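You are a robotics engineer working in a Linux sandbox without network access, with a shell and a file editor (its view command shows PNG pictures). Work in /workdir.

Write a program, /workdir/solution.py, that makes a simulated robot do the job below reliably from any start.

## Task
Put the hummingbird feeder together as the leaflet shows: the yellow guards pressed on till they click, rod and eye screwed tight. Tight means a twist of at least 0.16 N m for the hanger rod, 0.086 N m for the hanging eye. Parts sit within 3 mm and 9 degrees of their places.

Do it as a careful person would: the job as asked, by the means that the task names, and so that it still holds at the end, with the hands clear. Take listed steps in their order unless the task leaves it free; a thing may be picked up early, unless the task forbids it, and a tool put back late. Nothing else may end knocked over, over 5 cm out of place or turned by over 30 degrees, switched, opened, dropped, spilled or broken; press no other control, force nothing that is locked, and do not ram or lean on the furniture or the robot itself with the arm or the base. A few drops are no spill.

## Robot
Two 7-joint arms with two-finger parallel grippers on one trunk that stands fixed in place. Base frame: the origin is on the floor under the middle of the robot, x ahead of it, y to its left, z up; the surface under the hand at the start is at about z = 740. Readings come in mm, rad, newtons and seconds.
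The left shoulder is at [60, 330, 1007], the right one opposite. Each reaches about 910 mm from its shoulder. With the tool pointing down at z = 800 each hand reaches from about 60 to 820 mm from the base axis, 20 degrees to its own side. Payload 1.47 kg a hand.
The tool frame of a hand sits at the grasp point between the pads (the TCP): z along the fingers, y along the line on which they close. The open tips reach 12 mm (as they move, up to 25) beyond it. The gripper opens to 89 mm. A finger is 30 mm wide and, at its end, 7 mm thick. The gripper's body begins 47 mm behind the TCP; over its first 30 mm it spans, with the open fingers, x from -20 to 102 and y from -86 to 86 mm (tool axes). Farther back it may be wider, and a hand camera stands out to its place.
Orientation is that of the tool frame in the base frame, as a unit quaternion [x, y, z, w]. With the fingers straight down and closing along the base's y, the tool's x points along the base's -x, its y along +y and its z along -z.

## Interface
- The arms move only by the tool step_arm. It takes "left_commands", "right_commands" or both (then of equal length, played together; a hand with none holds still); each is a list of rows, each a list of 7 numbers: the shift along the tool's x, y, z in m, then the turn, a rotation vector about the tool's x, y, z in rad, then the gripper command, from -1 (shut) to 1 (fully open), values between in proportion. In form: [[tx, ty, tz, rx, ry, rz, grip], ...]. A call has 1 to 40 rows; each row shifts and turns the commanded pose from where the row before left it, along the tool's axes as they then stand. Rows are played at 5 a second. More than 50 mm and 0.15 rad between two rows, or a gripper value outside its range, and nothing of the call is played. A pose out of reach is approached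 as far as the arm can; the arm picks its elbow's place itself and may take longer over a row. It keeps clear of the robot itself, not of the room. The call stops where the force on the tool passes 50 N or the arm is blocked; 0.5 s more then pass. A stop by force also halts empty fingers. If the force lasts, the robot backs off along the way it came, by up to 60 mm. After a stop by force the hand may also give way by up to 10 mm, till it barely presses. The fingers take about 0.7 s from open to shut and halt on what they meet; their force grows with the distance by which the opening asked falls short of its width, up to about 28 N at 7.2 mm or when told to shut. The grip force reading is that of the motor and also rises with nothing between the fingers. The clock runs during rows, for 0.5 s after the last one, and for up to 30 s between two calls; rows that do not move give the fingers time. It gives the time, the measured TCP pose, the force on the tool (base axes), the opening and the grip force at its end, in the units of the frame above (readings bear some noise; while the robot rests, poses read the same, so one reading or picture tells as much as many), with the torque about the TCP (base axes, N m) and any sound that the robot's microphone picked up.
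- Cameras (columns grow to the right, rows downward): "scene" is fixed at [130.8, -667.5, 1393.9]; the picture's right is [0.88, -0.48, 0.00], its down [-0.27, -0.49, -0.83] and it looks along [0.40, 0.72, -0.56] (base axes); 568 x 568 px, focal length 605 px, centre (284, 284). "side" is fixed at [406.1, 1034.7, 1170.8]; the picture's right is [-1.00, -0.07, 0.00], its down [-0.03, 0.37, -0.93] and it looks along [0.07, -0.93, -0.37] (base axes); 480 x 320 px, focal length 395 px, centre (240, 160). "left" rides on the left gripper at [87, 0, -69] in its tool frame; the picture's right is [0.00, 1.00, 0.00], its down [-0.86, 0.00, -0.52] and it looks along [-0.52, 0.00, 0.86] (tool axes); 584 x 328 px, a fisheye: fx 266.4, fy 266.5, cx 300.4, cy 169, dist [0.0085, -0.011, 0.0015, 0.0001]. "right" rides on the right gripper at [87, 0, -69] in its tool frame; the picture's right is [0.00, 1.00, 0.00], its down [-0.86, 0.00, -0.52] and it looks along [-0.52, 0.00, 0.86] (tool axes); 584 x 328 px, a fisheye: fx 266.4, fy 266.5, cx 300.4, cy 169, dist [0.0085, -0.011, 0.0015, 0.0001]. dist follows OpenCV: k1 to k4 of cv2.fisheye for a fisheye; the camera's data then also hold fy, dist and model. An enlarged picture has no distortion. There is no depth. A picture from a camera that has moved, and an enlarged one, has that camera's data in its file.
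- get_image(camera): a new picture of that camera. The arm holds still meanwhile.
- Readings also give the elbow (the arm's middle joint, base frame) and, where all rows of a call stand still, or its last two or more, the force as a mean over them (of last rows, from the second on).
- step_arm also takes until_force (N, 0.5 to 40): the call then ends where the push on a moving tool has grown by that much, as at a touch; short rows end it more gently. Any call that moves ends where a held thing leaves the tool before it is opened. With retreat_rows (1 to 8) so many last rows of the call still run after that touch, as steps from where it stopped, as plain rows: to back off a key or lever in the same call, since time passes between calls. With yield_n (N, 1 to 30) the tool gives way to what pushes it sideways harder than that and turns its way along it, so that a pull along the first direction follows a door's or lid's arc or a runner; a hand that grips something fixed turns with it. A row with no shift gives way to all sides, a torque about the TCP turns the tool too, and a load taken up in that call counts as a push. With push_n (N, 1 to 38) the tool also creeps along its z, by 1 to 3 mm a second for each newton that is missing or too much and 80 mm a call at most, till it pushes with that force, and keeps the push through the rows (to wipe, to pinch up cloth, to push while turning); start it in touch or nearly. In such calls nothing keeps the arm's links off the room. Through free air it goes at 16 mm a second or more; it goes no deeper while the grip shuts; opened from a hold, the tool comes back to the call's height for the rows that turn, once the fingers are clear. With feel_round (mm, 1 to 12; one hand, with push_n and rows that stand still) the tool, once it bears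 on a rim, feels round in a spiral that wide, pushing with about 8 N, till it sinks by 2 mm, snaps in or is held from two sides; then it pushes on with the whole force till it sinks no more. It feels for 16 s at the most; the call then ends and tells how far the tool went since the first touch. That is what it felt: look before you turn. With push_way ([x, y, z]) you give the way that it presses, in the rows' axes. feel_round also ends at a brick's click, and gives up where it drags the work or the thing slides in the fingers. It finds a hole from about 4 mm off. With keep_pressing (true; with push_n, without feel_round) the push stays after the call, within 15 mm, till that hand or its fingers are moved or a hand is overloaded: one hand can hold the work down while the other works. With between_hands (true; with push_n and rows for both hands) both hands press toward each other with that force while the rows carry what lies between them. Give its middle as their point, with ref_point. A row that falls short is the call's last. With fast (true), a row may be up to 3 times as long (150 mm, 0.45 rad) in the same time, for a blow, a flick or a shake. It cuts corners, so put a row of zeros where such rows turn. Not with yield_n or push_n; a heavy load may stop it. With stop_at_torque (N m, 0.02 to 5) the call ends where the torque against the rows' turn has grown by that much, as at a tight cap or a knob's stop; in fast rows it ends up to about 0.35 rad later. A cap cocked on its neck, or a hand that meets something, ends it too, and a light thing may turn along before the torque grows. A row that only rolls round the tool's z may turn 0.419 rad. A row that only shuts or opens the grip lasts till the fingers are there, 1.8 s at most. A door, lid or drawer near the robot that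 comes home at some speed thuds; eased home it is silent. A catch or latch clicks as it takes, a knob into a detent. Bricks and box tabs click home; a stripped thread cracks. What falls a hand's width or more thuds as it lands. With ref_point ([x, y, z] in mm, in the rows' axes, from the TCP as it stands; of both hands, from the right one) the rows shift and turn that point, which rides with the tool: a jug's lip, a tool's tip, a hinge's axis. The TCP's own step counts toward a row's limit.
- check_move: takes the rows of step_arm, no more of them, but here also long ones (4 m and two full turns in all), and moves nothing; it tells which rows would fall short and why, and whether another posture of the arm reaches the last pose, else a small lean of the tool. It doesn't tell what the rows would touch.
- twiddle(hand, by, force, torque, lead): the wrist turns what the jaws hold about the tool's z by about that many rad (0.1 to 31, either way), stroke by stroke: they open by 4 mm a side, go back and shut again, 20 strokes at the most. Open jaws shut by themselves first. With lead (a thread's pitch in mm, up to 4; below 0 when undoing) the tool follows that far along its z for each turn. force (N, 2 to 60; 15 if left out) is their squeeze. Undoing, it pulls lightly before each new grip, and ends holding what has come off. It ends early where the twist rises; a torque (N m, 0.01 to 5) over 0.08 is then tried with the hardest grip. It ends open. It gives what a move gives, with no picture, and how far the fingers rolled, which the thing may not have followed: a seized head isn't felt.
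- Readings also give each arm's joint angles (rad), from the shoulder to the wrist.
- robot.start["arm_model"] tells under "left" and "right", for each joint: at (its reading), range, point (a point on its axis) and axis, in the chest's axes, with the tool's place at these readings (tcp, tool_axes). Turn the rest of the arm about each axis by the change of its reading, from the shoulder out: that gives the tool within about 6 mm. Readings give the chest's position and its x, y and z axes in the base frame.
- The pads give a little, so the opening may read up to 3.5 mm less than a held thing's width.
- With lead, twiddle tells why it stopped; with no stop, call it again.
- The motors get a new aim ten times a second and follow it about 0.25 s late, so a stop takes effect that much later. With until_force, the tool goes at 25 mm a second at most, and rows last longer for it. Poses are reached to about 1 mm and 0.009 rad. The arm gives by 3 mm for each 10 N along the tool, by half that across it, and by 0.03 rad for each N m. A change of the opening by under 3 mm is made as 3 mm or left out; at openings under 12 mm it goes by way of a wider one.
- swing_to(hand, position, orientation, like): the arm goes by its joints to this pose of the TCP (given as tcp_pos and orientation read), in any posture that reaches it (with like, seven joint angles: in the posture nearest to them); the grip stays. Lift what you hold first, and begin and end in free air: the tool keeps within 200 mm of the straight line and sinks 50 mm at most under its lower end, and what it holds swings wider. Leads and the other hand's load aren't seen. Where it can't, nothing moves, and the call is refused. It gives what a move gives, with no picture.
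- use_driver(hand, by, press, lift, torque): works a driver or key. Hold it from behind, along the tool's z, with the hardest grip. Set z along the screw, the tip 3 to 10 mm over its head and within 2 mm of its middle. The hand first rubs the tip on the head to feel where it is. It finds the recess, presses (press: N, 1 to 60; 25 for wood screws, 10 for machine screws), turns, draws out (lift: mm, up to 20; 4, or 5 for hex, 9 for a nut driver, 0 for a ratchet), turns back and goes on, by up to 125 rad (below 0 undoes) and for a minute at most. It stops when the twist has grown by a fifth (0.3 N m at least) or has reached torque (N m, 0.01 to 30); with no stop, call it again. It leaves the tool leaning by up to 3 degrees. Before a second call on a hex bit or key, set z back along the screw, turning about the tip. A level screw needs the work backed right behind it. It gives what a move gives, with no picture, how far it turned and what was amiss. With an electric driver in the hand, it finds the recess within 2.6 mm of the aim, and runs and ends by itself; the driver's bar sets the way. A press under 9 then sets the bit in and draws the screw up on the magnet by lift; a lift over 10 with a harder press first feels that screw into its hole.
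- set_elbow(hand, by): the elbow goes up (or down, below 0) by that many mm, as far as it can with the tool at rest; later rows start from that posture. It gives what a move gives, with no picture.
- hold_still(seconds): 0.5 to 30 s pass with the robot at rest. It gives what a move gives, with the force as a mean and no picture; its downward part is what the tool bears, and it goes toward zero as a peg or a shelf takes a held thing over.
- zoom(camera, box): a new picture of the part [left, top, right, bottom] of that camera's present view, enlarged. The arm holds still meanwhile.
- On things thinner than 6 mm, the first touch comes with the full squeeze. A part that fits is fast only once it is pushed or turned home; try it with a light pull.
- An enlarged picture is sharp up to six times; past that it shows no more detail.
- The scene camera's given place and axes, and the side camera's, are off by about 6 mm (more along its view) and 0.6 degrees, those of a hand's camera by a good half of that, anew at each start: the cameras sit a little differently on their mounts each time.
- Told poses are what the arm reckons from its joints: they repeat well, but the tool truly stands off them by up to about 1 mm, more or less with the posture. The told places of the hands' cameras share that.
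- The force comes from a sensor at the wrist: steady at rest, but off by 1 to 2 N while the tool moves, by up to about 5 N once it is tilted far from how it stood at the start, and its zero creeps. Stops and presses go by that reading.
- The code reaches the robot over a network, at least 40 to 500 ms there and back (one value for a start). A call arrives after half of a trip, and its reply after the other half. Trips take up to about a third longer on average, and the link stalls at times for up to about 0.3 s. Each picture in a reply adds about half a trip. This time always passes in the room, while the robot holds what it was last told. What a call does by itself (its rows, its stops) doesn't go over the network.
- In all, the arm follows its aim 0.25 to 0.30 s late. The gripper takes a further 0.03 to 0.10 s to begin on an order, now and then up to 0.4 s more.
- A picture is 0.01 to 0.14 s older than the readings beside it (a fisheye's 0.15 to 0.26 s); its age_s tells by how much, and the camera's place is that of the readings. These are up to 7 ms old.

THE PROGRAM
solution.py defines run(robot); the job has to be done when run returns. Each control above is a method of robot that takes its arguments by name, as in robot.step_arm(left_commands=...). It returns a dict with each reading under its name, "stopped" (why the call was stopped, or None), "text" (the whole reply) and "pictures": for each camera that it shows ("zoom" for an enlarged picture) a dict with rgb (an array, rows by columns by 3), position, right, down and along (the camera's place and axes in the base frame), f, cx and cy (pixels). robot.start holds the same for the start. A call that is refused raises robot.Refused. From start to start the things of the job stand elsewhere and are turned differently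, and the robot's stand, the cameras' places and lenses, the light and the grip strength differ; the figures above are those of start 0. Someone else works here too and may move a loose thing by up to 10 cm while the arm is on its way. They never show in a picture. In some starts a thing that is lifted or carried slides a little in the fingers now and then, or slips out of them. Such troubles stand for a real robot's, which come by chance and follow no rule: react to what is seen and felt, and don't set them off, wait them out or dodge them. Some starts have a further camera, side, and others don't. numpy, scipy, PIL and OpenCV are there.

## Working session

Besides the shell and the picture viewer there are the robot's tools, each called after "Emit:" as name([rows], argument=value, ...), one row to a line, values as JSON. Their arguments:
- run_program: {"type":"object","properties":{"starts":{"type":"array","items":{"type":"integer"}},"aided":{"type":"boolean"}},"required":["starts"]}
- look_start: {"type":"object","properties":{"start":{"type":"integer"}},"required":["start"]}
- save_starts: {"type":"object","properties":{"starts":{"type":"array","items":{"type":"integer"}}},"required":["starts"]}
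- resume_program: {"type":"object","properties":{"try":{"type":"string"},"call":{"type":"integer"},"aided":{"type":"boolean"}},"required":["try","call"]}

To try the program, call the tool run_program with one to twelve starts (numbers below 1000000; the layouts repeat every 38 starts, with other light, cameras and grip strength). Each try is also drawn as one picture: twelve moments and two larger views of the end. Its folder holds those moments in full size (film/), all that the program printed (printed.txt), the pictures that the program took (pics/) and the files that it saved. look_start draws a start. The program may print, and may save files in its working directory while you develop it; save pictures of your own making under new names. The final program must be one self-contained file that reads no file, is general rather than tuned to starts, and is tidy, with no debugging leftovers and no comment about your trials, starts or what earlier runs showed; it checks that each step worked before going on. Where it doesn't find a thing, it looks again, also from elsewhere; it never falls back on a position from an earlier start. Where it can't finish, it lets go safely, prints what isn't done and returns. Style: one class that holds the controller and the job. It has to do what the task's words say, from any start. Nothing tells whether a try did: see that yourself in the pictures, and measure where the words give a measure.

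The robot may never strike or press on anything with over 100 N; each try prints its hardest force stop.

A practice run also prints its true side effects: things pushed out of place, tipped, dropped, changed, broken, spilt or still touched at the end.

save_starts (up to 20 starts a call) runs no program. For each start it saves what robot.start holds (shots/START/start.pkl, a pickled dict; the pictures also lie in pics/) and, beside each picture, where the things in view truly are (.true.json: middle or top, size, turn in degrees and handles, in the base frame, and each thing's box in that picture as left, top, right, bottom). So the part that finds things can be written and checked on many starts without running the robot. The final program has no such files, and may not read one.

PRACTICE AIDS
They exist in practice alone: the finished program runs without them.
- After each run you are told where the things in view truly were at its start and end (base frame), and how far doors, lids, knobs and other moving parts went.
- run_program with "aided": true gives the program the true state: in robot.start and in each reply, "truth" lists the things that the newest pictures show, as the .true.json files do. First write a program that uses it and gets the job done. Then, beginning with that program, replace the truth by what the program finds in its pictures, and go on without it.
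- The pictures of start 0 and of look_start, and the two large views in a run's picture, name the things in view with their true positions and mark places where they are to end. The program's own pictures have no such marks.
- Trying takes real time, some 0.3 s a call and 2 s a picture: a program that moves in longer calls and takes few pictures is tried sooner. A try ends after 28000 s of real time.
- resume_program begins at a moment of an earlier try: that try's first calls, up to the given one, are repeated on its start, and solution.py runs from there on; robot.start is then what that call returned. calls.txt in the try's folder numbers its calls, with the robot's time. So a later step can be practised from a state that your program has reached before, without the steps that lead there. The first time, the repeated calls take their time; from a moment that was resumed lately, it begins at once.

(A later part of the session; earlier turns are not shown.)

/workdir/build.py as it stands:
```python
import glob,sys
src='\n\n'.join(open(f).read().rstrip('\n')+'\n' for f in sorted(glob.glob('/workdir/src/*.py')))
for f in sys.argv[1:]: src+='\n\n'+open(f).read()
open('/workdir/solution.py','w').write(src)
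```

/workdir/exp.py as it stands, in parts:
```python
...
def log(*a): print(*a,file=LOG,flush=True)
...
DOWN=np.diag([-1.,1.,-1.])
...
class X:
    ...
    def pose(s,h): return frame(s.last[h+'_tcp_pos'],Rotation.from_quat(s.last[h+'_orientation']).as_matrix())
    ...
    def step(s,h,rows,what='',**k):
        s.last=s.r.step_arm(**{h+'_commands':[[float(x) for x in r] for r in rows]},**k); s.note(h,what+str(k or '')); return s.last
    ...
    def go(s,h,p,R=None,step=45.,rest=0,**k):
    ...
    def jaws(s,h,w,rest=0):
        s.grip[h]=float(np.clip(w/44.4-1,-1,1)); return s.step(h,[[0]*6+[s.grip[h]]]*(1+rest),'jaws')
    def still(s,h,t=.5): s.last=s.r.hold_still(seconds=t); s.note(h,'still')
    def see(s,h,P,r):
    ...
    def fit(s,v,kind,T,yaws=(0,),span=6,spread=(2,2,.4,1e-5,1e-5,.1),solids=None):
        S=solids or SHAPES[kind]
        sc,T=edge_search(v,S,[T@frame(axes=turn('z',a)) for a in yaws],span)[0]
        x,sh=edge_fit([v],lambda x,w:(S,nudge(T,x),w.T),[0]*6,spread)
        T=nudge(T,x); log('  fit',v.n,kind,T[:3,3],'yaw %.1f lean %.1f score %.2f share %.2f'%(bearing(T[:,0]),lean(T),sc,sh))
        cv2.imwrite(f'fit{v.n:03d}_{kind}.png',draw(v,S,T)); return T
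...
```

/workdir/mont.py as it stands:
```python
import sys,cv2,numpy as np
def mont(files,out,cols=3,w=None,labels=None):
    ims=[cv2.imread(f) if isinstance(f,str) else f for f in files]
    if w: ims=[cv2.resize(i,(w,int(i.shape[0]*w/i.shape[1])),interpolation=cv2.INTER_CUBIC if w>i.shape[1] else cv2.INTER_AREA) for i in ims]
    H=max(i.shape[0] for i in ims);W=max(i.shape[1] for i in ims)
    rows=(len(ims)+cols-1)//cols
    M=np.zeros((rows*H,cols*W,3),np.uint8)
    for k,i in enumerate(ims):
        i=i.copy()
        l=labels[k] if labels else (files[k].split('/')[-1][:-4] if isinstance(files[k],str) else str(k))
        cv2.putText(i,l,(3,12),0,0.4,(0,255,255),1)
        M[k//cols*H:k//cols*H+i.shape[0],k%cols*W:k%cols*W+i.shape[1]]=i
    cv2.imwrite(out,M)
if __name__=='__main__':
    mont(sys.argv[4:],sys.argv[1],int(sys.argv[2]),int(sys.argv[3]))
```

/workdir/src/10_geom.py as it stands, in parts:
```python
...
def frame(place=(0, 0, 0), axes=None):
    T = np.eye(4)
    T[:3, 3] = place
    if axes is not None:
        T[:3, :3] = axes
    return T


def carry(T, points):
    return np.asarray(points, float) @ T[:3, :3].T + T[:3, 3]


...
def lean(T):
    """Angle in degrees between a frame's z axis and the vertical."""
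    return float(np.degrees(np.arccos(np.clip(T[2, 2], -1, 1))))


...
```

Emit:
run_program(starts=[39,43,44,47,58,61,63,66,67,72,73,75], aided=true)

```text
start 39: the program ran to its end; ended at 24 s after 12 calls; force stops 0; side effects: none; picture: runs/009_start39/film.png
truly, at the start (base frame, mm): feeder basin middle [652.0, 23.0, 780.0], turned -91.0 degrees; feeder cover middle [668.0, 253.0, 758.0], turned -35.0 degrees; port flower middle [803.0, -192.0, 751.0], turned -142.0 degrees; feeder perch middle [453.0, 429.0, 753.0], turned -158.0 degrees; port flower middle [411.0, -192.0, 751.0], turned 118.0 degrees; feeder perch middle [473.0, 310.0, 753.0], turned -143.0 degrees; port flower middle [625.0, -113.0, 751.0], turned 12.0 degrees; feeder perch middle [560.0, 426.0, 753.0], turned 97.0 degrees; port flower middle [642.0, -316.0, 751.0], turned 154.0 degrees; feeder perch middle [478.0, -39.0, 753.0], turned -156.0 degrees; ant moat middle [453.0, 46.0, 758.0], turned -161.0 degrees; bee guard middle [467.0, -254.0, 753.0], turned 57.0 degrees; bee guard middle [530.0, -308.0, 753.0], turned -156.0 degrees; bee guard middle [569.0, -265.0, 753.0], turned -50.0 degrees; bee guard middle [682.0, -431.0, 748.0], turned 170.0 degrees; hanger rod middle [524.0, -266.0, 810.0], turned -1.0 degrees
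truly, at the end (base frame, mm): feeder basin middle [652.0, 23.0, 780.0], turned -91.0 degrees; feeder cover middle [668.0, 253.0, 758.0], turned -35.0 degrees; port flower middle [803.0, -192.0, 751.0], turned -142.0 degrees; feeder perch middle [453.0, 429.0, 753.0], turned -158.0 degrees; port flower middle [411.0, -192.0, 751.0], turned 118.0 degrees; feeder perch middle [473.0, 310.0, 753.0], turned -143.0 degrees; port flower middle [625.0, -113.0, 751.0], turned 12.0 degrees; feeder perch middle [560.0, 426.0, 753.0], turned 97.0 degrees; port flower middle [642.0, -316.0, 751.0], turned 154.0 degrees; feeder perch middle [478.0, -39.0, 753.0], turned -156.0 degrees; ant moat middle [453.0, 46.0, 758.0], turned -161.0 degrees; bee guard middle [467.0, -254.0, 753.0], turned 57.0 degrees; bee guard middle [530.0, -308.0, 753.0], turned -156.0 degrees; bee guard middle [569.0, -265.0, 753.0], turned -50.0 degrees; bee guard middle [682.0, -431.0, 748.0], turned 170.0 degrees; hanger rod middle [524.0, -266.0, 810.0], turned -1.0 degrees

start 43: the program ran to its end; ended at 26 s after 12 calls; force stops 0; side effects: none; picture: runs/009_start43/film.png
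truly, at the start (base frame, mm): feeder basin middle [737.0, -135.0, 780.0], turned 178.0 degrees; feeder cover middle [691.0, 115.0, 758.0], turned -12.0 degrees; port flower middle [427.0, -156.0, 751.0], turned -52.0 degrees; feeder perch middle [541.0, 293.0, 753.0], turned 141.0 degrees; port flower middle [427.0, -233.0, 751.0], turned 36.0 degrees; feeder perch middle [469.0, 291.0, 753.0], turned -147.0 degrees; port flower middle [506.0, -212.0, 751.0], turned -69.0 degrees; feeder perch middle [600.0, -59.0, 753.0], turned -134.0 degrees; port flower middle [601.0, -524.0, 751.0], turned 11.0 degrees; feeder perch middle [564.0, -281.0, 753.0], turned 168.0 degrees; ant moat middle [790.0, -497.0, 758.0], turned -171.0 degrees; bee guard middle [411.0, -21.0, 753.0], turned 20.0 degrees; bee guard middle [705.0, -569.0, 748.0], turned 178.0 degrees; bee guard middle [584.0, -396.0, 753.0], turned 166.0 degrees; bee guard middle [649.0, -476.0, 753.0], turned -18.0 degrees; hanger rod middle [530.0, -410.0, 810.0], turned 0.0 degrees
truly, at the end (base frame, mm): feeder basin middle [737.0, -135.0, 780.0], turned 178.0 degrees; feeder cover middle [691.0, 115.0, 758.0], turned -12.0 degrees; port flower middle [427.0, -156.0, 751.0], turned -52.0 degrees; feeder perch middle [541.0, 293.0, 753.0], turned 141.0 degrees; port flower middle [427.0, -233.0, 751.0], turned 36.0 degrees; feeder perch middle [469.0, 291.0, 753.0], turned -147.0 degrees; port flower middle [506.0, -212.0, 751.0], turned -69.0 degrees; feeder perch middle [600.0, -59.0, 753.0], turned -134.0 degrees; port flower middle [601.0, -524.0, 751.0], turned 11.0 degrees; feeder perch middle [564.0, -281.0, 753.0], turned 168.0 degrees; ant moat middle [790.0, -497.0, 758.0], turned -171.0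 degrees; bee guard middle [411.0, -21.0, 753.0], turned 20.0 degrees; bee guard middle [705.0, -569.0, 748.0], turned 178.0 degrees; bee guard middle [584.0, -396.0, 753.0], turned 166.0 degrees; bee guard middle [649.0, -476.0, 753.0], turned -18.0 degrees; hanger rod middle [530.0, -410.0, 810.0], turned 0.0 degrees

start 44: the program ran to its end; ended at 27 s after 12 calls; force stops 0; side effects: none; picture: runs/009_start44/film.png
truly, at the start (base frame, mm): feeder basin middle [605.0, 80.0, 780.0], turned -90.0 degrees; feeder cover middle [628.0, 382.0, 758.0], turned 154.0 degrees; port flower middle [725.0, -133.0, 751.0], turned -55.0 degrees; feeder perch middle [443.0, 159.0, 753.0], turned 44.0 degrees; port flower middle [624.0, -230.0, 751.0], turned 167.0 degrees; feeder perch middle [424.0, 346.0, 753.0], turned -1.0 degrees; port flower middle [503.0, -261.0, 751.0], turned -116.0 degrees; feeder perch middle [362.0, 196.0, 753.0], turned 62.0 degrees; port flower middle [542.0, -70.0, 751.0], turned -36.0 degrees; feeder perch middle [443.0, 524.0, 753.0], turned 28.0 degrees; ant moat middle [413.0, 80.0, 758.0], turned -174.0 degrees; bee guard middle [399.0, -183.0, 753.0], turned 168.0 degrees; bee guard middle [739.0, -22.0, 753.0], turned -115.0 degrees; bee guard middle [361.0, -37.0, 753.0], turned 53.0 degrees; bee guard middle [388.0, 27.0, 753.0], turned 85.0 degrees; hanger rod middle [480.0, -210.0, 810.0], turned 0.0 degrees
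truly, at the end (base frame, mm): feeder basin middle [605.0, 80.0, 780.0], turned -90.0 degrees; feeder cover middle [628.0, 382.0, 758.0], turned 154.0 degrees; port flower middle [725.0, -133.0, 751.0], turned -55.0 degrees; feeder perch middle [443.0, 159.0, 753.0], turned 44.0 degrees; port flower middle [624.0, -230.0, 751.0], turned 167.0 degrees; feeder perch middle [424.0, 346.0, 753.0], turned -1.0 degrees; port flower middle [503.0, -261.0, 751.0], turned -116.0 degrees; feeder perch middle [362.0, 196.0, 753.0], turned 62.0 degrees; port flower middle [542.0, -70.0, 751.0], turned -36.0 degrees; feeder perch middle [443.0, 524.0, 753.0], turned 28.0 degrees; ant moat middle [413.0, 80.0, 758.0], turned -174.0 degrees; bee guard middle [399.0, -183.0, 753.0], turned 168.0 degrees; bee guard middle [739.0, -22.0, 753.0], turned -115.0 degrees; bee guard middle [361.0, -37.0, 753.0], turned 53.0 degrees; bee guard middle [388.0, 27.0, 753.0], turned 85.0 degrees; hanger rod middle [480.0, -210.0, 810.0], turned 0.0 degrees

start 47: the program ran to its end; ended at 25 s after 12 calls; force stops 0; side effects: none; picture: runs/009_start47/film.png
truly, at the start (base frame, mm): feeder basin middle [568.0, -110.0, 780.0], turned 91.0 degrees; feeder cover middle [597.0, 175.0, 758.0], turned -146.0 degrees; port flower middle [581.0, -325.0, 751.0], turned -16.0 degrees; feeder perch middle [361.0, 382.0, 750.0], turned 9.0 degrees; port flower middle [341.0, -302.0, 751.0], turned 53.0 degrees; feeder perch middle [320.0, -15.0, 753.0], turned 178.0 degrees; port flower middle [415.0, -216.0, 751.0], turned -74.0 degrees; feeder perch middle [413.0, -93.0, 753.0], turned -36.0 degrees; port flower middle [402.0, -445.0, 751.0], turned -125.0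 degrees; feeder perch middle [318.0, 187.0, 753.0], turned -157.0 degrees; ant moat middle [681.0, -318.0, 758.0], turned -67.0 degrees; bee guard middle [685.0, -115.0, 753.0], turned 7.0 degrees; bee guard middle [396.0, -318.0, 753.0], turned -62.0 degrees; bee guard middle [532.0, -427.0, 753.0], turned 150.0 degrees; bee guard middle [569.0, -272.0, 753.0], turned -155.0 degrees; hanger rod middle [430.0, -360.0, 810.0], turned 0.0 degrees
truly, at the end (base frame, mm): feeder basin middle [568.0, -110.0, 780.0], turned 91.0 degrees; feeder cover middle [597.0, 175.0, 758.0], turned -146.0 degrees; port flower middle [581.0, -325.0, 751.0], turned -16.0 degrees; feeder perch middle [361.0, 382.0, 750.0], turned 9.0 degrees; port flower middle [341.0, -302.0, 751.0], turned 53.0 degrees; feeder perch middle [320.0, -15.0, 753.0], turned 178.0 degrees; port flower middle [415.0, -216.0, 751.0], turned -74.0 degrees; feeder perch middle [413.0, -93.0, 753.0], turned -36.0 degrees; port flower middle [402.0, -445.0, 751.0], turned -125.0 degrees; feeder perch middle [318.0, 187.0, 753.0], turned -157.0 degrees; ant moat middle [681.0, -318.0, 758.0], turned -67.0 degrees; bee guard middle [685.0, -115.0, 753.0], turned 7.0 degrees; bee guard middle [396.0, -318.0, 753.0], turned -62.0 degrees; bee guard middle [532.0, -427.0, 753.0], turned 150.0 degrees; bee guard middle [569.0, -272.0, 753.0], turned -155.0 degrees; hanger rod middle [430.0, -360.0, 810.0], turned 0.0 degrees

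start 58: the program ran to its end; ended at 28 s after 12 calls; force stops 0; side effects: none; picture: runs/009_start58/film.png
truly, at the start (base frame, mm): feeder basin middle [550.0, -11.0, 780.0], turned -180.0 degrees; feeder cover middle [660.0, 222.0, 758.0], turned 102.0 degrees; port flower middle [641.0, -513.0, 750.0], turned 158.0 degrees; feeder perch middle [474.0, 368.0, 753.0], turned 87.0 degrees; port flower middle [716.0, -95.0, 751.0], turned -132.0 degrees; feeder perch middle [410.0, 187.0, 753.0], turned -46.0 degrees; port flower middle [723.0, -196.0, 751.0], turned -7.0 degrees; feeder perch middle [422.0, -193.0, 753.0], turned 37.0 degrees; port flower middle [637.0, -394.0, 751.0], turned 49.0 degrees; feeder perch middle [395.0, -25.0, 753.0], turned -52.0 degrees; ant moat middle [426.0, -329.0, 758.0], turned -10.0 degrees; bee guard middle [359.0, -232.0, 753.0], turned -131.0 degrees; bee guard middle [518.0, -250.0, 753.0], turned 65.0 degrees; bee guard middle [537.0, -174.0, 753.0], turned -178.0 degrees; bee guard middle [574.0, -456.0, 753.0], turned -153.0 degrees; hanger rod middle [480.0, -360.0, 810.0], turned 0.0 degrees
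truly, at the end (base frame, mm): feeder basin middle [550.0, -11.0, 780.0], turned -180.0 degrees; feeder cover middle [660.0, 222.0, 758.0], turned 102.0 degrees; port flower middle [641.0, -513.0, 750.0], turned 158.0 degrees; feeder perch middle [474.0, 368.0, 753.0], turned 87.0 degrees; port flower middle [716.0, -95.0, 751.0], turned -132.0 degrees; feeder perch middle [410.0, 187.0, 753.0], turned -46.0 degrees; port flower middle [723.0, -196.0, 751.0], turned -7.0 degrees; feeder perch middle [422.0, -193.0, 753.0], turned 37.0 degrees; port flower middle [637.0, -394.0, 751.0], turned 49.0 degrees; feeder perch middle [395.0, -25.0, 753.0], turned -52.0 degrees; ant moat middle [426.0, -329.0, 758.0], turned -10.0 degrees; bee guard middle [359.0, -232.0, 753.0], turned -131.0 degrees; bee guard middle [518.0, -250.0, 753.0], turned 65.0 degrees; bee guard middle [537.0, -174.0, 753.0], turned -178.0 degrees; bee guard middle [574.0, -456.0, 753.0], turned -153.0 degrees; hanger rod middle [480.0, -360.0, 810.0], turned 0.0 degrees

start 61: the program ran to its end; ended at 23 s after 12 calls; force stops 0; side effects: none; picture: runs/009_start61/film.png
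truly, at the start (base frame, mm): feeder basin middle [705.0, 30.0, 780.0], turned -90.0 degrees; feeder cover middle [735.0, 342.0, 758.0], turned -7.0 degrees; port flower middle [853.0, -291.0, 751.0], turned -109.0 degrees; feeder perch middle [547.0, 479.0, 752.0], turned 10.0 degrees; port flower middle [760.0, -419.0, 749.0], turned 95.0 degrees; feeder perch middle [637.0, 175.0, 753.0], turned -106.0 degrees; port flower middle [667.0, -347.0, 751.0], turned 100.0 degrees; feeder perch middle [476.0, 98.0, 753.0], turned 4.0 degrees; port flower middle [844.0, 6.0, 751.0], turned 108.0 degrees; feeder perch middle [467.0, 37.0, 753.0], turned 88.0 degrees; ant moat middle [639.0, -262.0, 758.0], turned -72.0 degrees; bee guard middle [577.0, -367.0, 753.0], turned -118.0 degrees; bee guard middle [748.0, -355.0, 753.0], turned 177.0 degrees; bee guard middle [550.0, 20.0, 753.0], turned 94.0 degrees; bee guard middle [535.0, -77.0, 753.0], turned -175.0 degrees; hanger rod middle [580.0, -260.0, 810.0], turned 0.0 degrees
truly, at the end (base frame, mm): feeder basin middle [705.0, 30.0, 780.0], turned -90.0 degrees; feeder cover middle [735.0, 342.0, 758.0], turned -7.0 degrees; port flower middle [853.0, -291.0, 751.0], turned -109.0 degrees; feeder perch middle [547.0, 479.0, 752.0], turned 10.0 degrees; port flower middle [760.0, -419.0, 749.0], turned 95.0 degrees; feeder perch middle [637.0, 175.0, 753.0], turned -106.0 degrees; port flower middle [667.0, -347.0, 751.0], turned 100.0 degrees; feeder perch middle [476.0, 98.0, 753.0], turned 4.0 degrees; port flower middle [844.0, 6.0, 751.0], turned 108.0 degrees; feeder perch middle [467.0, 37.0, 753.0], turned 88.0 degrees; ant moat middle [639.0, -262.0, 758.0], turned -72.0 degrees; bee guard middle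 [577.0, -367.0, 753.0], turned -118.0 degrees; bee guard middle [748.0, -355.0, 753.0], turned 177.0 degrees; bee guard middle [550.0, 20.0, 753.0], turned 94.0 degrees; bee guard middle [535.0, -77.0, 753.0], turned -175.0 degrees; hanger rod middle [580.0, -260.0, 810.0], turned 0.0 degrees

start 63: the program ran to its end; ended at 26 s after 12 calls; force stops 0; side effects: none; picture: runs/009_start63/film.png
truly, at the start (base frame, mm): feeder basin middle [547.0, -63.0, 780.0], turned -90.0 degrees; feeder cover middle [567.0, 199.0, 758.0], turned 123.0 degrees; port flower middle [563.0, -427.0, 751.0], turned -122.0 degrees; feeder perch middle [345.0, 314.0, 753.0], turned -4.0 degrees; port flower middle [672.0, -106.0, 751.0], turned -115.0 degrees; feeder perch middle [399.0, -119.0, 753.0], turned -104.0 degrees; port flower middle [694.0, -329.0, 751.0], turned -7.0 degrees; feeder perch middle [417.0, 385.0, 751.0], turned -13.0 degrees; port flower middle [659.0, -402.0, 751.0], turned 135.0 degrees; feeder perch middle [306.0, 245.0, 753.0], turned -46.0 degrees; ant moat middle [342.0, -34.0, 758.0], turned -133.0 degrees; bee guard middle [511.0, -322.0, 753.0], turned -121.0 degrees; bee guard middle [427.0, -275.0, 753.0], turned -44.0 degrees; bee guard middle [669.0, -57.0, 753.0], turned 161.0 degrees; bee guard middle [481.0, -284.0, 753.0], turned -141.0 degrees; hanger rod middle [423.0, -353.0, 810.0], turned 0.0 degrees
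truly, at the end (base frame, mm): feeder basin middle [547.0, -63.0, 780.0], turned -90.0 degrees; feeder cover middle [567.0, 199.0, 758.0], turned 123.0 degrees; port flower middle [563.0, -427.0, 751.0], turned -122.0 degrees; feeder perch middle [345.0, 314.0, 753.0], turned -4.0 degrees; port flower middle [672.0, -106.0, 751.0], turned -115.0 degrees; feeder perch middle [399.0, -119.0, 753.0], turned -104.0 degrees; port flower middle [694.0, -329.0, 751.0], turned -7.0 degrees; feeder perch middle [417.0, 385.0, 751.0], turned -13.0 degrees; port flower middle [659.0, -402.0, 751.0], turned 135.0 degrees; feeder perch middle [306.0, 245.0, 753.0], turned -46.0 degrees; ant moat middle [342.0, -34.0, 758.0], turned -133.0 degrees; bee guard middle [511.0, -322.0, 753.0], turned -121.0 degrees; bee guard middle [427.0, -275.0, 753.0], turned -44.0 degrees; bee guard middle [669.0, -57.0, 753.0], turned 161.0 degrees; bee guard middle [481.0, -284.0, 753.0], turned -141.0 degrees; hanger rod middle [423.0, -353.0, 810.0], turned 0.0 degrees

start 66: the program ran to its end; ended at 25 s after 12 calls; force stops 0; side effects: none; picture: runs/009_start66/film.png
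truly, at the start (base frame, mm): feeder basin middle [682.0, -110.0, 780.0], turned -164.0 degrees; feeder cover middle [714.0, 234.0, 758.0], turned -107.0 degrees; port flower middle [416.0, -186.0, 751.0], turned 118.0 degrees; feeder perch middle [430.0, 348.0, 753.0], turned 169.0 degrees; port flower middle [478.0, -424.0, 751.0], turned -48.0 degrees; feeder perch middle [496.0, 162.0, 753.0], turned -34.0 degrees; port flower middle [520.0, -209.0, 751.0], turned -108.0 degrees; feeder perch middle [508.0, 301.0, 753.0], turned -89.0 degrees; port flower middle [665.0, -386.0, 751.0], turned 171.0 degrees; feeder perch middle [461.0, 70.0, 753.0], turned -142.0 degrees; ant moat middle [701.0, -517.0, 757.0], turned 42.0 degrees; bee guard middle [810.0, -280.0, 753.0], turned 19.0 degrees; bee guard middle [671.0, -251.0, 753.0], turned -46.0 degrees; bee guard middle [577.0, -412.0, 753.0], turned -47.0 degrees; bee guard middle [764.0, -352.0, 753.0], turned 135.0 degrees; hanger rod middle [531.0, -361.0, 810.0], turned 0.0 degrees
truly, at the end (base frame, mm): feeder basin middle [682.0, -110.0, 780.0], turned -164.0 degrees; feeder cover middle [714.0, 234.0, 758.0], turned -107.0 degrees; port flower middle [416.0, -186.0, 751.0], turned 118.0 degrees; feeder perch middle [430.0, 348.0, 753.0], turned 169.0 degrees; port flower middle [478.0, -424.0, 751.0], turned -48.0 degrees; feeder perch middle [496.0, 162.0, 753.0], turned -34.0 degrees; port flower middle [520.0, -209.0, 751.0], turned -108.0 degrees; feeder perch middle [508.0, 301.0, 753.0], turned -89.0 degrees; port flower middle [665.0, -386.0, 751.0], turned 171.0 degrees; feeder perch middle [461.0, 70.0, 753.0], turned -142.0 degrees; ant moat middle [701.0, -517.0, 757.0], turned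 42.0 degrees; bee guard middle [810.0, -280.0, 753.0], turned 19.0 degrees; bee guard middle [671.0, -251.0, 753.0], turned -46.0 degrees; bee guard middle [577.0, -412.0, 753.0], turned -47.0 degrees; bee guard middle [764.0, -352.0, 753.0], turned 135.0 degrees; hanger rod middle [531.0, -361.0, 810.0], turned 0.0 degrees

start 67: the program ran to its end; ended at 25 s after 12 calls; force stops 0; side effects: none; picture: runs/009_start67/film.png
truly, at the start (base frame, mm): feeder basin middle [537.0, 16.0, 780.0], turned -89.0 degrees; feeder cover middle [597.0, 230.0, 758.0], turned 165.0 degrees; port flower middle [377.0, 57.0, 751.0], turned 94.0 degrees; feeder perch middle [358.0, 383.0, 753.0], turned -42.0 degrees; port flower middle [649.0, -462.0, 751.0], turned -34.0 degrees; feeder perch middle [340.0, -60.0, 753.0], turned -4.0 degrees; port flower middle [599.0, -384.0, 751.0], turned -28.0 degrees; feeder perch middle [310.0, 181.0, 753.0], turned -73.0 degrees; port flower middle [583.0, -231.0, 751.0], turned 45.0 degrees; feeder perch middle [381.0, 238.0, 753.0], turned 70.0 degrees; ant moat middle [354.0, -168.0, 758.0], turned -104.0 degrees; bee guard middle [417.0, -265.0, 753.0], turned 166.0 degrees; bee guard middle [538.0, -448.0, 753.0], turned -142.0 degrees; bee guard middle [403.0, -367.0, 753.0], turned 127.0 degrees; bee guard middle [688.0, -246.0, 753.0], turned 101.0 degrees; hanger rod middle [430.0, -310.0, 810.0], turned 0.0 degrees
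truly, at the end (base frame, mm): feeder basin middle [537.0, 16.0, 780.0], turned -89.0 degrees; feeder cover middle [597.0, 230.0, 758.0], turned 165.0 degrees; port flower middle [377.0, 57.0, 751.0], turned 94.0 degrees; feeder perch middle [358.0, 383.0, 753.0], turned -42.0 degrees; port flower middle [649.0, -462.0, 751.0], turned -34.0 degrees; feeder perch middle [340.0, -60.0, 753.0], turned -4.0 degrees; port flower middle [599.0, -384.0, 751.0], turned -28.0 degrees; feeder perch middle [310.0, 181.0, 753.0], turned -73.0 degrees; port flower middle [583.0, -231.0, 751.0], turned 45.0 degrees; feeder perch middle [381.0, 238.0, 753.0], turned 70.0 degrees; ant moat middle [354.0, -168.0, 758.0], turned -104.0 degrees; bee guard middle [417.0, -265.0, 753.0], turned 166.0 degrees; bee guard middle [538.0, -448.0, 753.0], turned -142.0 degrees; bee guard middle [403.0, -367.0, 753.0], turned 127.0 degrees; bee guard middle [688.0, -246.0, 753.0], turned 101.0 degrees; hanger rod middle [430.0, -310.0, 810.0], turned 0.0 degrees

start 72: the program ran to its end; ended at 25 s after 12 calls; force stops 0; side effects: none; picture: runs/009_start72/film.png
truly, at the start (base frame, mm): feeder basin middle [648.0, -98.0, 780.0], turned -90.0 degrees; feeder cover middle [673.0, 216.0, 758.0], turned -84.0 degrees; port flower middle [416.0, -306.0, 751.0], turned 87.0 degrees; feeder perch middle [467.0, 357.0, 752.0], turned 55.0 degrees; port flower middle [750.0, -491.0, 751.0], turned -133.0 degrees; feeder perch middle [514.0, 94.0, 753.0], turned 114.0 degrees; port flower middle [787.0, -257.0, 751.0], turned -143.0 degrees; feeder perch middle [447.0, -223.0, 753.0], turned -54.0 degrees; port flower middle [580.0, -258.0, 751.0], turned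 12.0 degrees; feeder perch middle [784.0, -57.0, 753.0], turned 95.0 degrees; ant moat middle [487.0, -307.0, 758.0], turned -104.0 degrees; bee guard middle [490.0, 39.0, 753.0], turned -4.0 degrees; bee guard middle [726.0, -274.0, 753.0], turned -107.0 degrees; bee guard middle [635.0, -466.0, 753.0], turned 61.0 degrees; bee guard middle [519.0, -224.0, 753.0], turned 82.0 degrees; hanger rod middle [522.0, -388.0, 810.0], turned 0.0 degrees
truly, at the end (base frame, mm): feeder basin middle [648.0, -98.0, 780.0], turned -90.0 degrees; feeder cover middle [673.0, 216.0, 758.0], turned -84.0 degrees; port flower middle [416.0, -306.0, 751.0], turned 87.0 degrees; feeder perch middle [467.0, 357.0, 752.0], turned 55.0 degrees; port flower middle [750.0, -491.0, 751.0], turned -133.0 degrees; feeder perch middle [514.0, 94.0, 753.0], turned 114.0 degrees; port flower middle [787.0, -257.0, 751.0], turned -143.0 degrees; feeder perch middle [447.0, -223.0, 753.0], turned -54.0 degrees; port flower middle [580.0, -258.0, 751.0], turned 12.0 degrees; feeder perch middle [784.0, -57.0, 753.0], turned 95.0 degrees; ant moat middle [487.0, -307.0, 758.0], turned -104.0 degrees; bee guard middle [490.0, 39.0, 753.0], turned -4.0 degrees; bee guard middle [726.0, -274.0, 753.0], turned -107.0 degrees; bee guard middle [635.0, -466.0, 753.0], turned 61.0 degrees; bee guard middle [519.0, -224.0, 753.0], turned 82.0 degrees; hanger rod middle [522.0, -388.0, 810.0], turned 0.0 degrees

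start 73: the program ran to its end; ended at 27 s after 12 calls; force stops 0; side effects: none; picture: runs/009_start73/film.png
truly, at the start (base frame, mm): feeder basin middle [533.0, -10.0, 780.0], turned 80.0 degrees; feeder cover middle [618.0, 234.0, 758.0], turned -48.0 degrees; port flower middle [407.0, -225.0, 751.0], turned -19.0 degrees; feeder perch middle [364.0, 377.0, 753.0], turned 76.0 degrees; port flower middle [749.0, -114.0, 751.0], turned -62.0 degrees; feeder perch middle [472.0, 430.0, 752.0], turned 129.0 degrees; port flower middle [568.0, -141.0, 751.0], turned 34.0 degrees; feeder perch middle [373.0, 204.0, 753.0], turned 156.0 degrees; port flower middle [757.0, -233.0, 751.0], turned -39.0 degrees; feeder perch middle [732.0, -40.0, 753.0], turned -18.0 degrees; ant moat middle [569.0, -298.0, 758.0], turned -171.0 degrees; bee guard middle [399.0, -151.0, 753.0], turned -105.0 degrees; bee guard middle [678.0, 47.0, 753.0], turned -126.0 degrees; bee guard middle [529.0, -229.0, 753.0], turned -1.0 degrees; bee guard middle [602.0, -452.0, 753.0], turned -86.0 degrees; hanger rod middle [480.0, -310.0, 810.0], turned 0.0 degrees
truly, at the end (base frame, mm): feeder basin middle [533.0, -10.0, 780.0], turned 80.0 degrees; feeder cover middle [618.0, 234.0, 758.0], turned -48.0 degrees; port flower middle [407.0, -225.0, 751.0], turned -19.0 degrees; feeder perch middle [364.0, 377.0, 753.0], turned 76.0 degrees; port flower middle [749.0, -114.0, 751.0], turned -62.0 degrees; feeder perch middle [472.0, 430.0, 752.0], turned 129.0 degrees; port flower middle [568.0, -141.0, 751.0], turned 34.0 degrees; feeder perch middle [373.0, 204.0, 753.0], turned 156.0 degrees; port flower middle [757.0, -233.0, 751.0], turned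 -39.0 degrees; feeder perch middle [732.0, -40.0, 753.0], turned -18.0 degrees; ant moat middle [569.0, -298.0, 758.0], turned -171.0 degrees; bee guard middle [399.0, -151.0, 753.0], turned -105.0 degrees; bee guard middle [678.0, 47.0, 753.0], turned -126.0 degrees; bee guard middle [529.0, -229.0, 753.0], turned -1.0 degrees; bee guard middle [602.0, -452.0, 753.0], turned -86.0 degrees; hanger rod middle [480.0, -310.0, 810.0], turned 0.0 degrees

start 75: the program ran to its end; ended at 24 s after 12 calls; force stops 0; side effects: none; picture: runs/009_start75/film.png
truly, at the start (base frame, mm): feeder basin middle [655.0, 80.0, 780.0], turned -90.0 degrees; feeder cover middle [614.0, 414.0, 758.0], turned 84.0 degrees; port flower middle [420.0, -44.0, 751.0], turned 162.0 degrees; feeder perch middle [419.0, 457.0, 753.0], turned -86.0 degrees; port flower middle [600.0, -327.0, 751.0], turned -13.0 degrees; feeder perch middle [454.0, 529.0, 752.0], turned 11.0 degrees; port flower middle [483.0, -54.0, 751.0], turned -128.0 degrees; feeder perch middle [427.0, 308.0, 753.0], turned -134.0 degrees; port flower middle [772.0, -88.0, 751.0], turned -174.0 degrees; feeder perch middle [451.0, 209.0, 753.0], turned -101.0 degrees; ant moat middle [631.0, -164.0, 758.0], turned -35.0 degrees; bee guard middle [580.0, -239.0, 753.0], turned 110.0 degrees; bee guard middle [456.0, 108.0, 753.0], turned 92.0 degrees; bee guard middle [475.0, -127.0, 753.0], turned 57.0 degrees; bee guard middle [783.0, -155.0, 753.0], turned 78.0 degrees; hanger rod middle [530.0, -210.0, 810.0], turned 0.0 degrees
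truly, at the end (base frame, mm): feeder basin middle [655.0, 80.0, 780.0], turned -90.0 degrees; feeder cover middle [614.0, 414.0, 758.0], turned 84.0 degrees; port flower middle [420.0, -44.0, 751.0], turned 162.0 degrees; feeder perch middle [419.0, 457.0, 753.0], turned -86.0 degrees; port flower middle [600.0, -327.0, 751.0], turned -13.0 degrees; feeder perch middle [454.0, 529.0, 752.0], turned 11.0 degrees; port flower middle [483.0, -54.0, 751.0], turned -128.0 degrees; feeder perch middle [427.0, 308.0, 753.0], turned -134.0 degrees; port flower middle [772.0, -88.0, 751.0], turned -174.0 degrees; feeder perch middle [451.0, 209.0, 753.0], turned -101.0 degrees; ant moat middle [631.0, -164.0, 758.0], turned -35.0 degrees; bee guard middle [580.0, -239.0, 753.0], turned 110.0 degrees; bee guard middle [456.0, 108.0, 753.0], turned 92.0 degrees; bee guard middle [475.0, -127.0, 753.0], turned 57.0 degrees; bee guard middle [783.0, -155.0, 753.0], turned 78.0 degrees; hanger rod middle [530.0, -210.0, 810.0], turned 0.0 degrees
```

```bash
cd /workdir; ls runs; for d in runs/0{09,1,2}*; do echo $d; tail -2 $d/log.txt | cut -c1-200; done
```

```text
003_start0
004_start0
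005_start0
006_start0
007_start0
008_start0
009_start39
009_start43
009_start44
009_start47
009_start58
009_start61
009_start63
009_start66
009_start67
009_start72
009_start73
009_start75
runs/009_start39
12 go left t 23.6 [520.5, 299.4, 850.1] F [-0.15, 0.1, -0.17] M [-0.02, -0.02, 0.0] w 88.8 0.0
real 1798651425.2242672 1798651450.1757407
runs/009_start43
12 go left t 25.2 [519.9, 299.7, 850.2] F [-0.37, 0.04, -0.54] M [-0.01, -0.06, 0.01] w 88.7 0.1
real 1798651425.108857 1798651456.4672575
runs/009_start44
12 go left t 27.1 [519.5, 299.7, 850.0] F [0.01, 0.05, -0.36] M [0.02, -0.01, 0.0] w 88.8 0.1
real 1798651441.4410658 1798651469.113468
runs/009_start47
12 go left t 25.1 [519.5, 300.0, 849.9] F [-0.06, -0.08, -0.01] M [0.05, -0.04, 0.0] w 88.9 0.2
real 1798651459.3521488 1798651484.9725418
runs/009_start58
12 go left t 27.8 [519.8, 300.2, 850.2] F [0.11, -0.03, -0.21] M [-0.03, 0.06, 0.0] w 88.8 0.0
real 1798651441.7548788 1798651478.1947753
runs/009_start61
12 go left t 23.2 [520.1, 300.0, 850.4] F [-0.12, 0.13, 0.0] M [0.0, 0.01, 0.0] w 88.7 0.1
real 1798651460.5740013 1798651484.3352282
runs/009_start63
12 go left t 25.4 [519.5, 299.8, 850.0] F [0.03, -0.11, -0.27] M [0.03, 0.0, 0.0] w 88.8 0.0
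real 1798651425.024132 1798651448.4327965
runs/009_start66
12 go left t 25.1 [519.9, 299.4, 850.0] F [0.02, 0.31, -0.34] M [-0.04, -0.02, 0.0] w 88.9 0.0
real 1798651425.0175362 1798651452.641556
runs/009_start67
12 go left t 25.0 [519.7, 300.0, 850.1] F [-0.14, 0.11, -0.13] M [-0.03, 0.03, 0.0] w 88.7 0.0
real 1798651443.1425776 1798651471.6170802
runs/009_start72
12 go left t 24.6 [520.4, 299.8, 850.1] F [-0.2, 0.03, -0.15] M [0.0, -0.04, 0.0] w 88.7 0.1
real 1798651459.3969424 1798651486.9160252
runs/009_start73
12 go left t 26.9 [520.4, 299.3, 849.4] F [0.09, 0.01, -0.05] M [0.02, 0.02, 0.0] w 88.8 0.1
real 1798651440.2619424 1798651468.7762196
runs/009_start75
12 go left t 23.8 [519.7, 299.7, 850.0] F [-0.17, -0.06, -0.21] M [-0.03, 0.0, -0.01] w 88.8 0.1
real 1798651460.2581782 1798651484.7955062
runs/01*
runs/02*tail: cannot open 'runs/01*/log.txt' for reading: No such file or directory
tail: cannot open 'runs/02*/log.txt' for reading: No such file or directory
```

```bash
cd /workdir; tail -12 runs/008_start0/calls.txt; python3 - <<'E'
import pickle
s=pickle.load(open('shots/0/start.pkl','rb'))
for j in s['arm_model']['right']['joints'] if isinstance(s['arm_model']['right'],dict) and 'joints' in s['arm_model']['right'] else [s['arm_model']['right']]: print(j)
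print([k for k in s['arm_model']['right']])
E
python3 mont.py v/a.png 3 480 runs/008_start0/pics/15[47]_zoom.png runs/008_start0/pics/166_zoom.png
```

```text
124 178.5 s step_arm
125 178.6 s zoom
126 180.7 s step_arm
127 180.8 s zoom
128 184.1 s step_arm
129 184.2 s zoom
130 210.4 s twiddle
131 210.6 s zoom
132 237.5 s twiddle
133 237.6 s zoom
134 263.9 s twiddle
135 264.0 s zoom
{'at': [0.66375, -0.12217, 0.06109, 1.87396, 0.00855, 1.38998, -2.41711], 'range': [[-3.05433, 3.05433], [-2.02458, 2.05949], [-3.05433, 3.05433], [-0.05236, 3.15905], [-3.05433, 3.05433], [-1.65806, 3.10669], [-3.05433, 3.05433]], 'point': [[60.0, -330.0, 0.0], [60.0, -330.0, 0.0], [31.9, -352.0, 290.8], [70.9, -317.4, 297.2], [333.5, -84.8, 311.7], [333.5, -84.8, 311.7], [390.4, -34.5, 214.7]], 'axis': [[0.0, 0.0, 1.0], [-0.6161, 0.7876, 0.0], [-0.096, -0.0751, 0.9925], [-0.6627, 0.7489, -0.0074], [0.7375, 0.6508, -0.1803], [-0.6615, 0.7499, 0.001], [-0.001, 0.0005, -1.0]], 'slides': [False, False, False, False, False, False, False], 'tcp': [390.3, -34.4, 64.9], 'tool_axes': [[-1.0, 0.0016, 0.001], [0.0016, 1.0, 0.0005], [-0.001, 0.0005, -1.0]]}
['at', 'range', 'point', 'axis', 'slides', 'tcp', 'tool_axes']
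```

View /workdir/v/a.png

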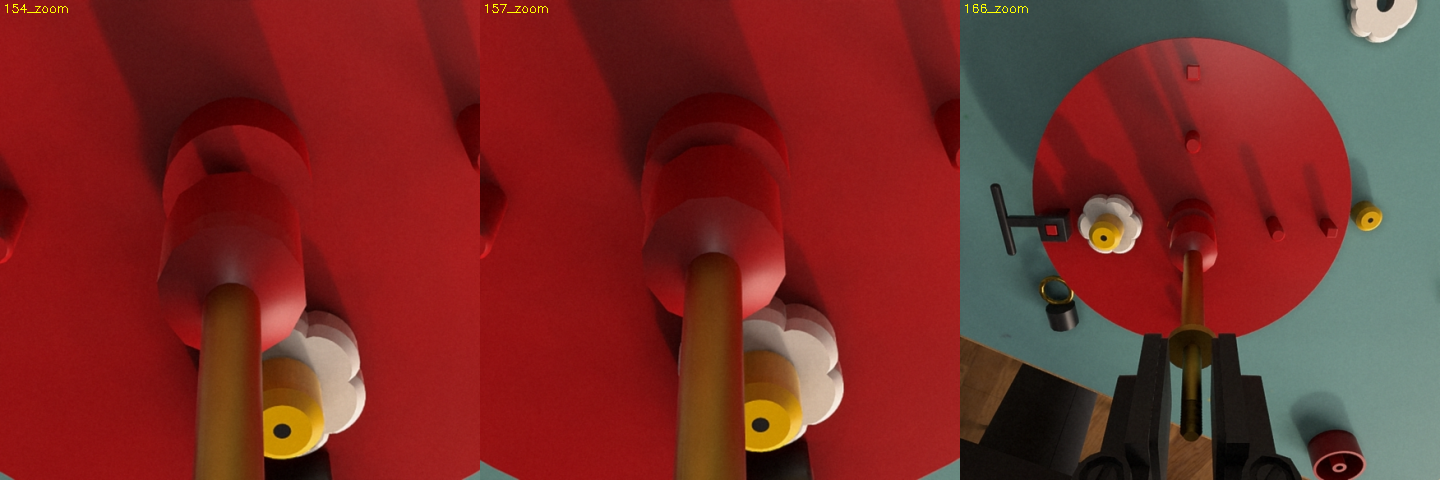

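```bash
cd /workdir; cat > e4.py <<'E'
def run(robot):
    x=X(robot); h='right'; x.grip[h]=-1
    S=pickle.load(open('/workdir/runs/008_start0/state.pkl','rb')); C=S['C']
    def q7(): return x.last[h+'_joint angles'][6]
    def roll(a,**k):
        n=int(np.ceil(abs(a)/.41)); L=x.step(h,[[0,0,0,0,0,a/n,x.grip[h]]]*n,'roll',**k); x.aim[h]=x.pose(h); log('   q',L[h+'_joint angles'],'lean',lean(x.pose(h)@frame(axes=DOWN))); return L
    def tr():
        v=x.see(h,np.array([600,30,850.]),80)
        for t in v.truth:
            if t['name'] in('hanger rod','feeder basin'): log('    truth',t['name'],t['centre'],t['yaw'],t['tilt'],t['foot_top_z'])
        return v
    log(x.last[h+'_joint angles'])
    roll(2.75-q7(),push_n=5,stop_at_torque=.1); v=tr()
    x.jaws(h,28); T=x.fit(tr(),'rod',frame([600,30,809]),span=3,spread=(2,2,1,.01,.01,1e-5))
    P=carry(T,[0,0,95]); x.go(h,P+[0,0,25-9],step=5,rest=1)
    for i in range(12):
        roll(-2.75-q7()); x.jaws(h,0)
        L=roll(2.75-q7(),push_n=8,stop_at_torque=.12)
        x.still(h)
        if i%3==0 or L['stopped']: tr()
        if L['stopped']: break
        x.jaws(h,28)
    for tq in (.1,.2,.25):
        x.jaws(h,28); roll(-1-q7()); x.jaws(h,0)
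        L=x.step(h,[[0,0,0,0,0,.04,-1]]*40,'tighten',push_n=12,stop_at_torque=tq); log('   q',q7()); x.still(h); tr()
    x.jaws(h,28); x.aim[h]=x.pose(h); tr()
E
python3 build.py exp.py e4.py
```

```text
(no output)
```

Emit:
resume_program(try="008_start0", call=128, aided=true)

```text
start 0: the program ran to its end; ended at 370 s after 89 calls; force stops 0; side effects: fd rod is still touched; picture: runs/010_start0/film.png
truly, at the start (base frame, mm): feeder basin middle [615.0, 76.0, 780.0], turned 96.0 degrees; feeder cover middle [636.0, 305.0, 758.0], turned 159.0 degrees; port flower middle [520.0, -67.0, 751.0], turned -20.0 degrees; feeder perch middle [467.0, 519.0, 753.0], turned 20.0 degrees; port flower middle [647.0, -190.0, 751.0], turned -33.0 degrees; feeder perch middle [460.0, 151.0, 753.0], turned -132.0 degrees; port flower middle [745.0, 6.0, 751.0], turned -46.0 degrees; feeder perch middle [460.0, 349.0, 753.0], turned -88.0 degrees; port flower middle [667.0, -330.0, 751.0], turned -156.0 degrees; feeder perch middle [598.0, 468.0, 753.0], turned 142.0 degrees; ant moat middle [455.0, -222.0, 758.0], turned -100.0 degrees; bee guard middle [783.0, 145.0, 753.0], turned 19.0 degrees; bee guard middle [435.0, 10.0, 753.0], turned -48.0 degrees; bee guard middle [654.0, -71.0, 753.0], turned 92.0 degrees; bee guard middle [767.0, -188.0, 753.0], turned 157.0 degrees; hanger rod middle [530.0, -210.0, 810.0], turned 0.0 degrees
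truly, at the end (base frame, mm): feeder basin middle [602.0, 30.0, 780.0], turned 92.0 degrees; feeder cover middle [601.0, 29.0, 794.0], turned 131.0 degrees; port flower middle [566.0, -2.0, 791.0], turned 11.0 degrees; feeder perch middle [467.0, 519.0, 753.0], turned 20.0 degrees; port flower middle [647.0, -190.0, 751.0], turned -33.0 degrees; feeder perch middle [532.0, -30.0, 794.0], turned -139.0 degrees; port flower middle [745.0, 6.0, 751.0], turned -46.0 degrees; feeder perch middle [460.0, 349.0, 753.0], turned -88.0 degrees; port flower middle [667.0, -330.0, 751.0], turned -156.0 degrees; feeder perch middle [598.0, 468.0, 753.0], turned 142.0 degrees; ant moat middle [455.0, -222.0, 758.0], turned -100.0 degrees; bee guard middle [783.0, 145.0, 753.0], turned 19.0 degrees; bee guard middle [566.0, -1.0, 804.0], turned 33.0 degrees; bee guard middle [654.0, -71.0, 753.0], turned 92.0 degrees; bee guard middle [767.0, -188.0, 753.0], turned 157.0 degrees; hanger rod middle [602.0, 30.0, 870.0], turned -146.0 degrees
```

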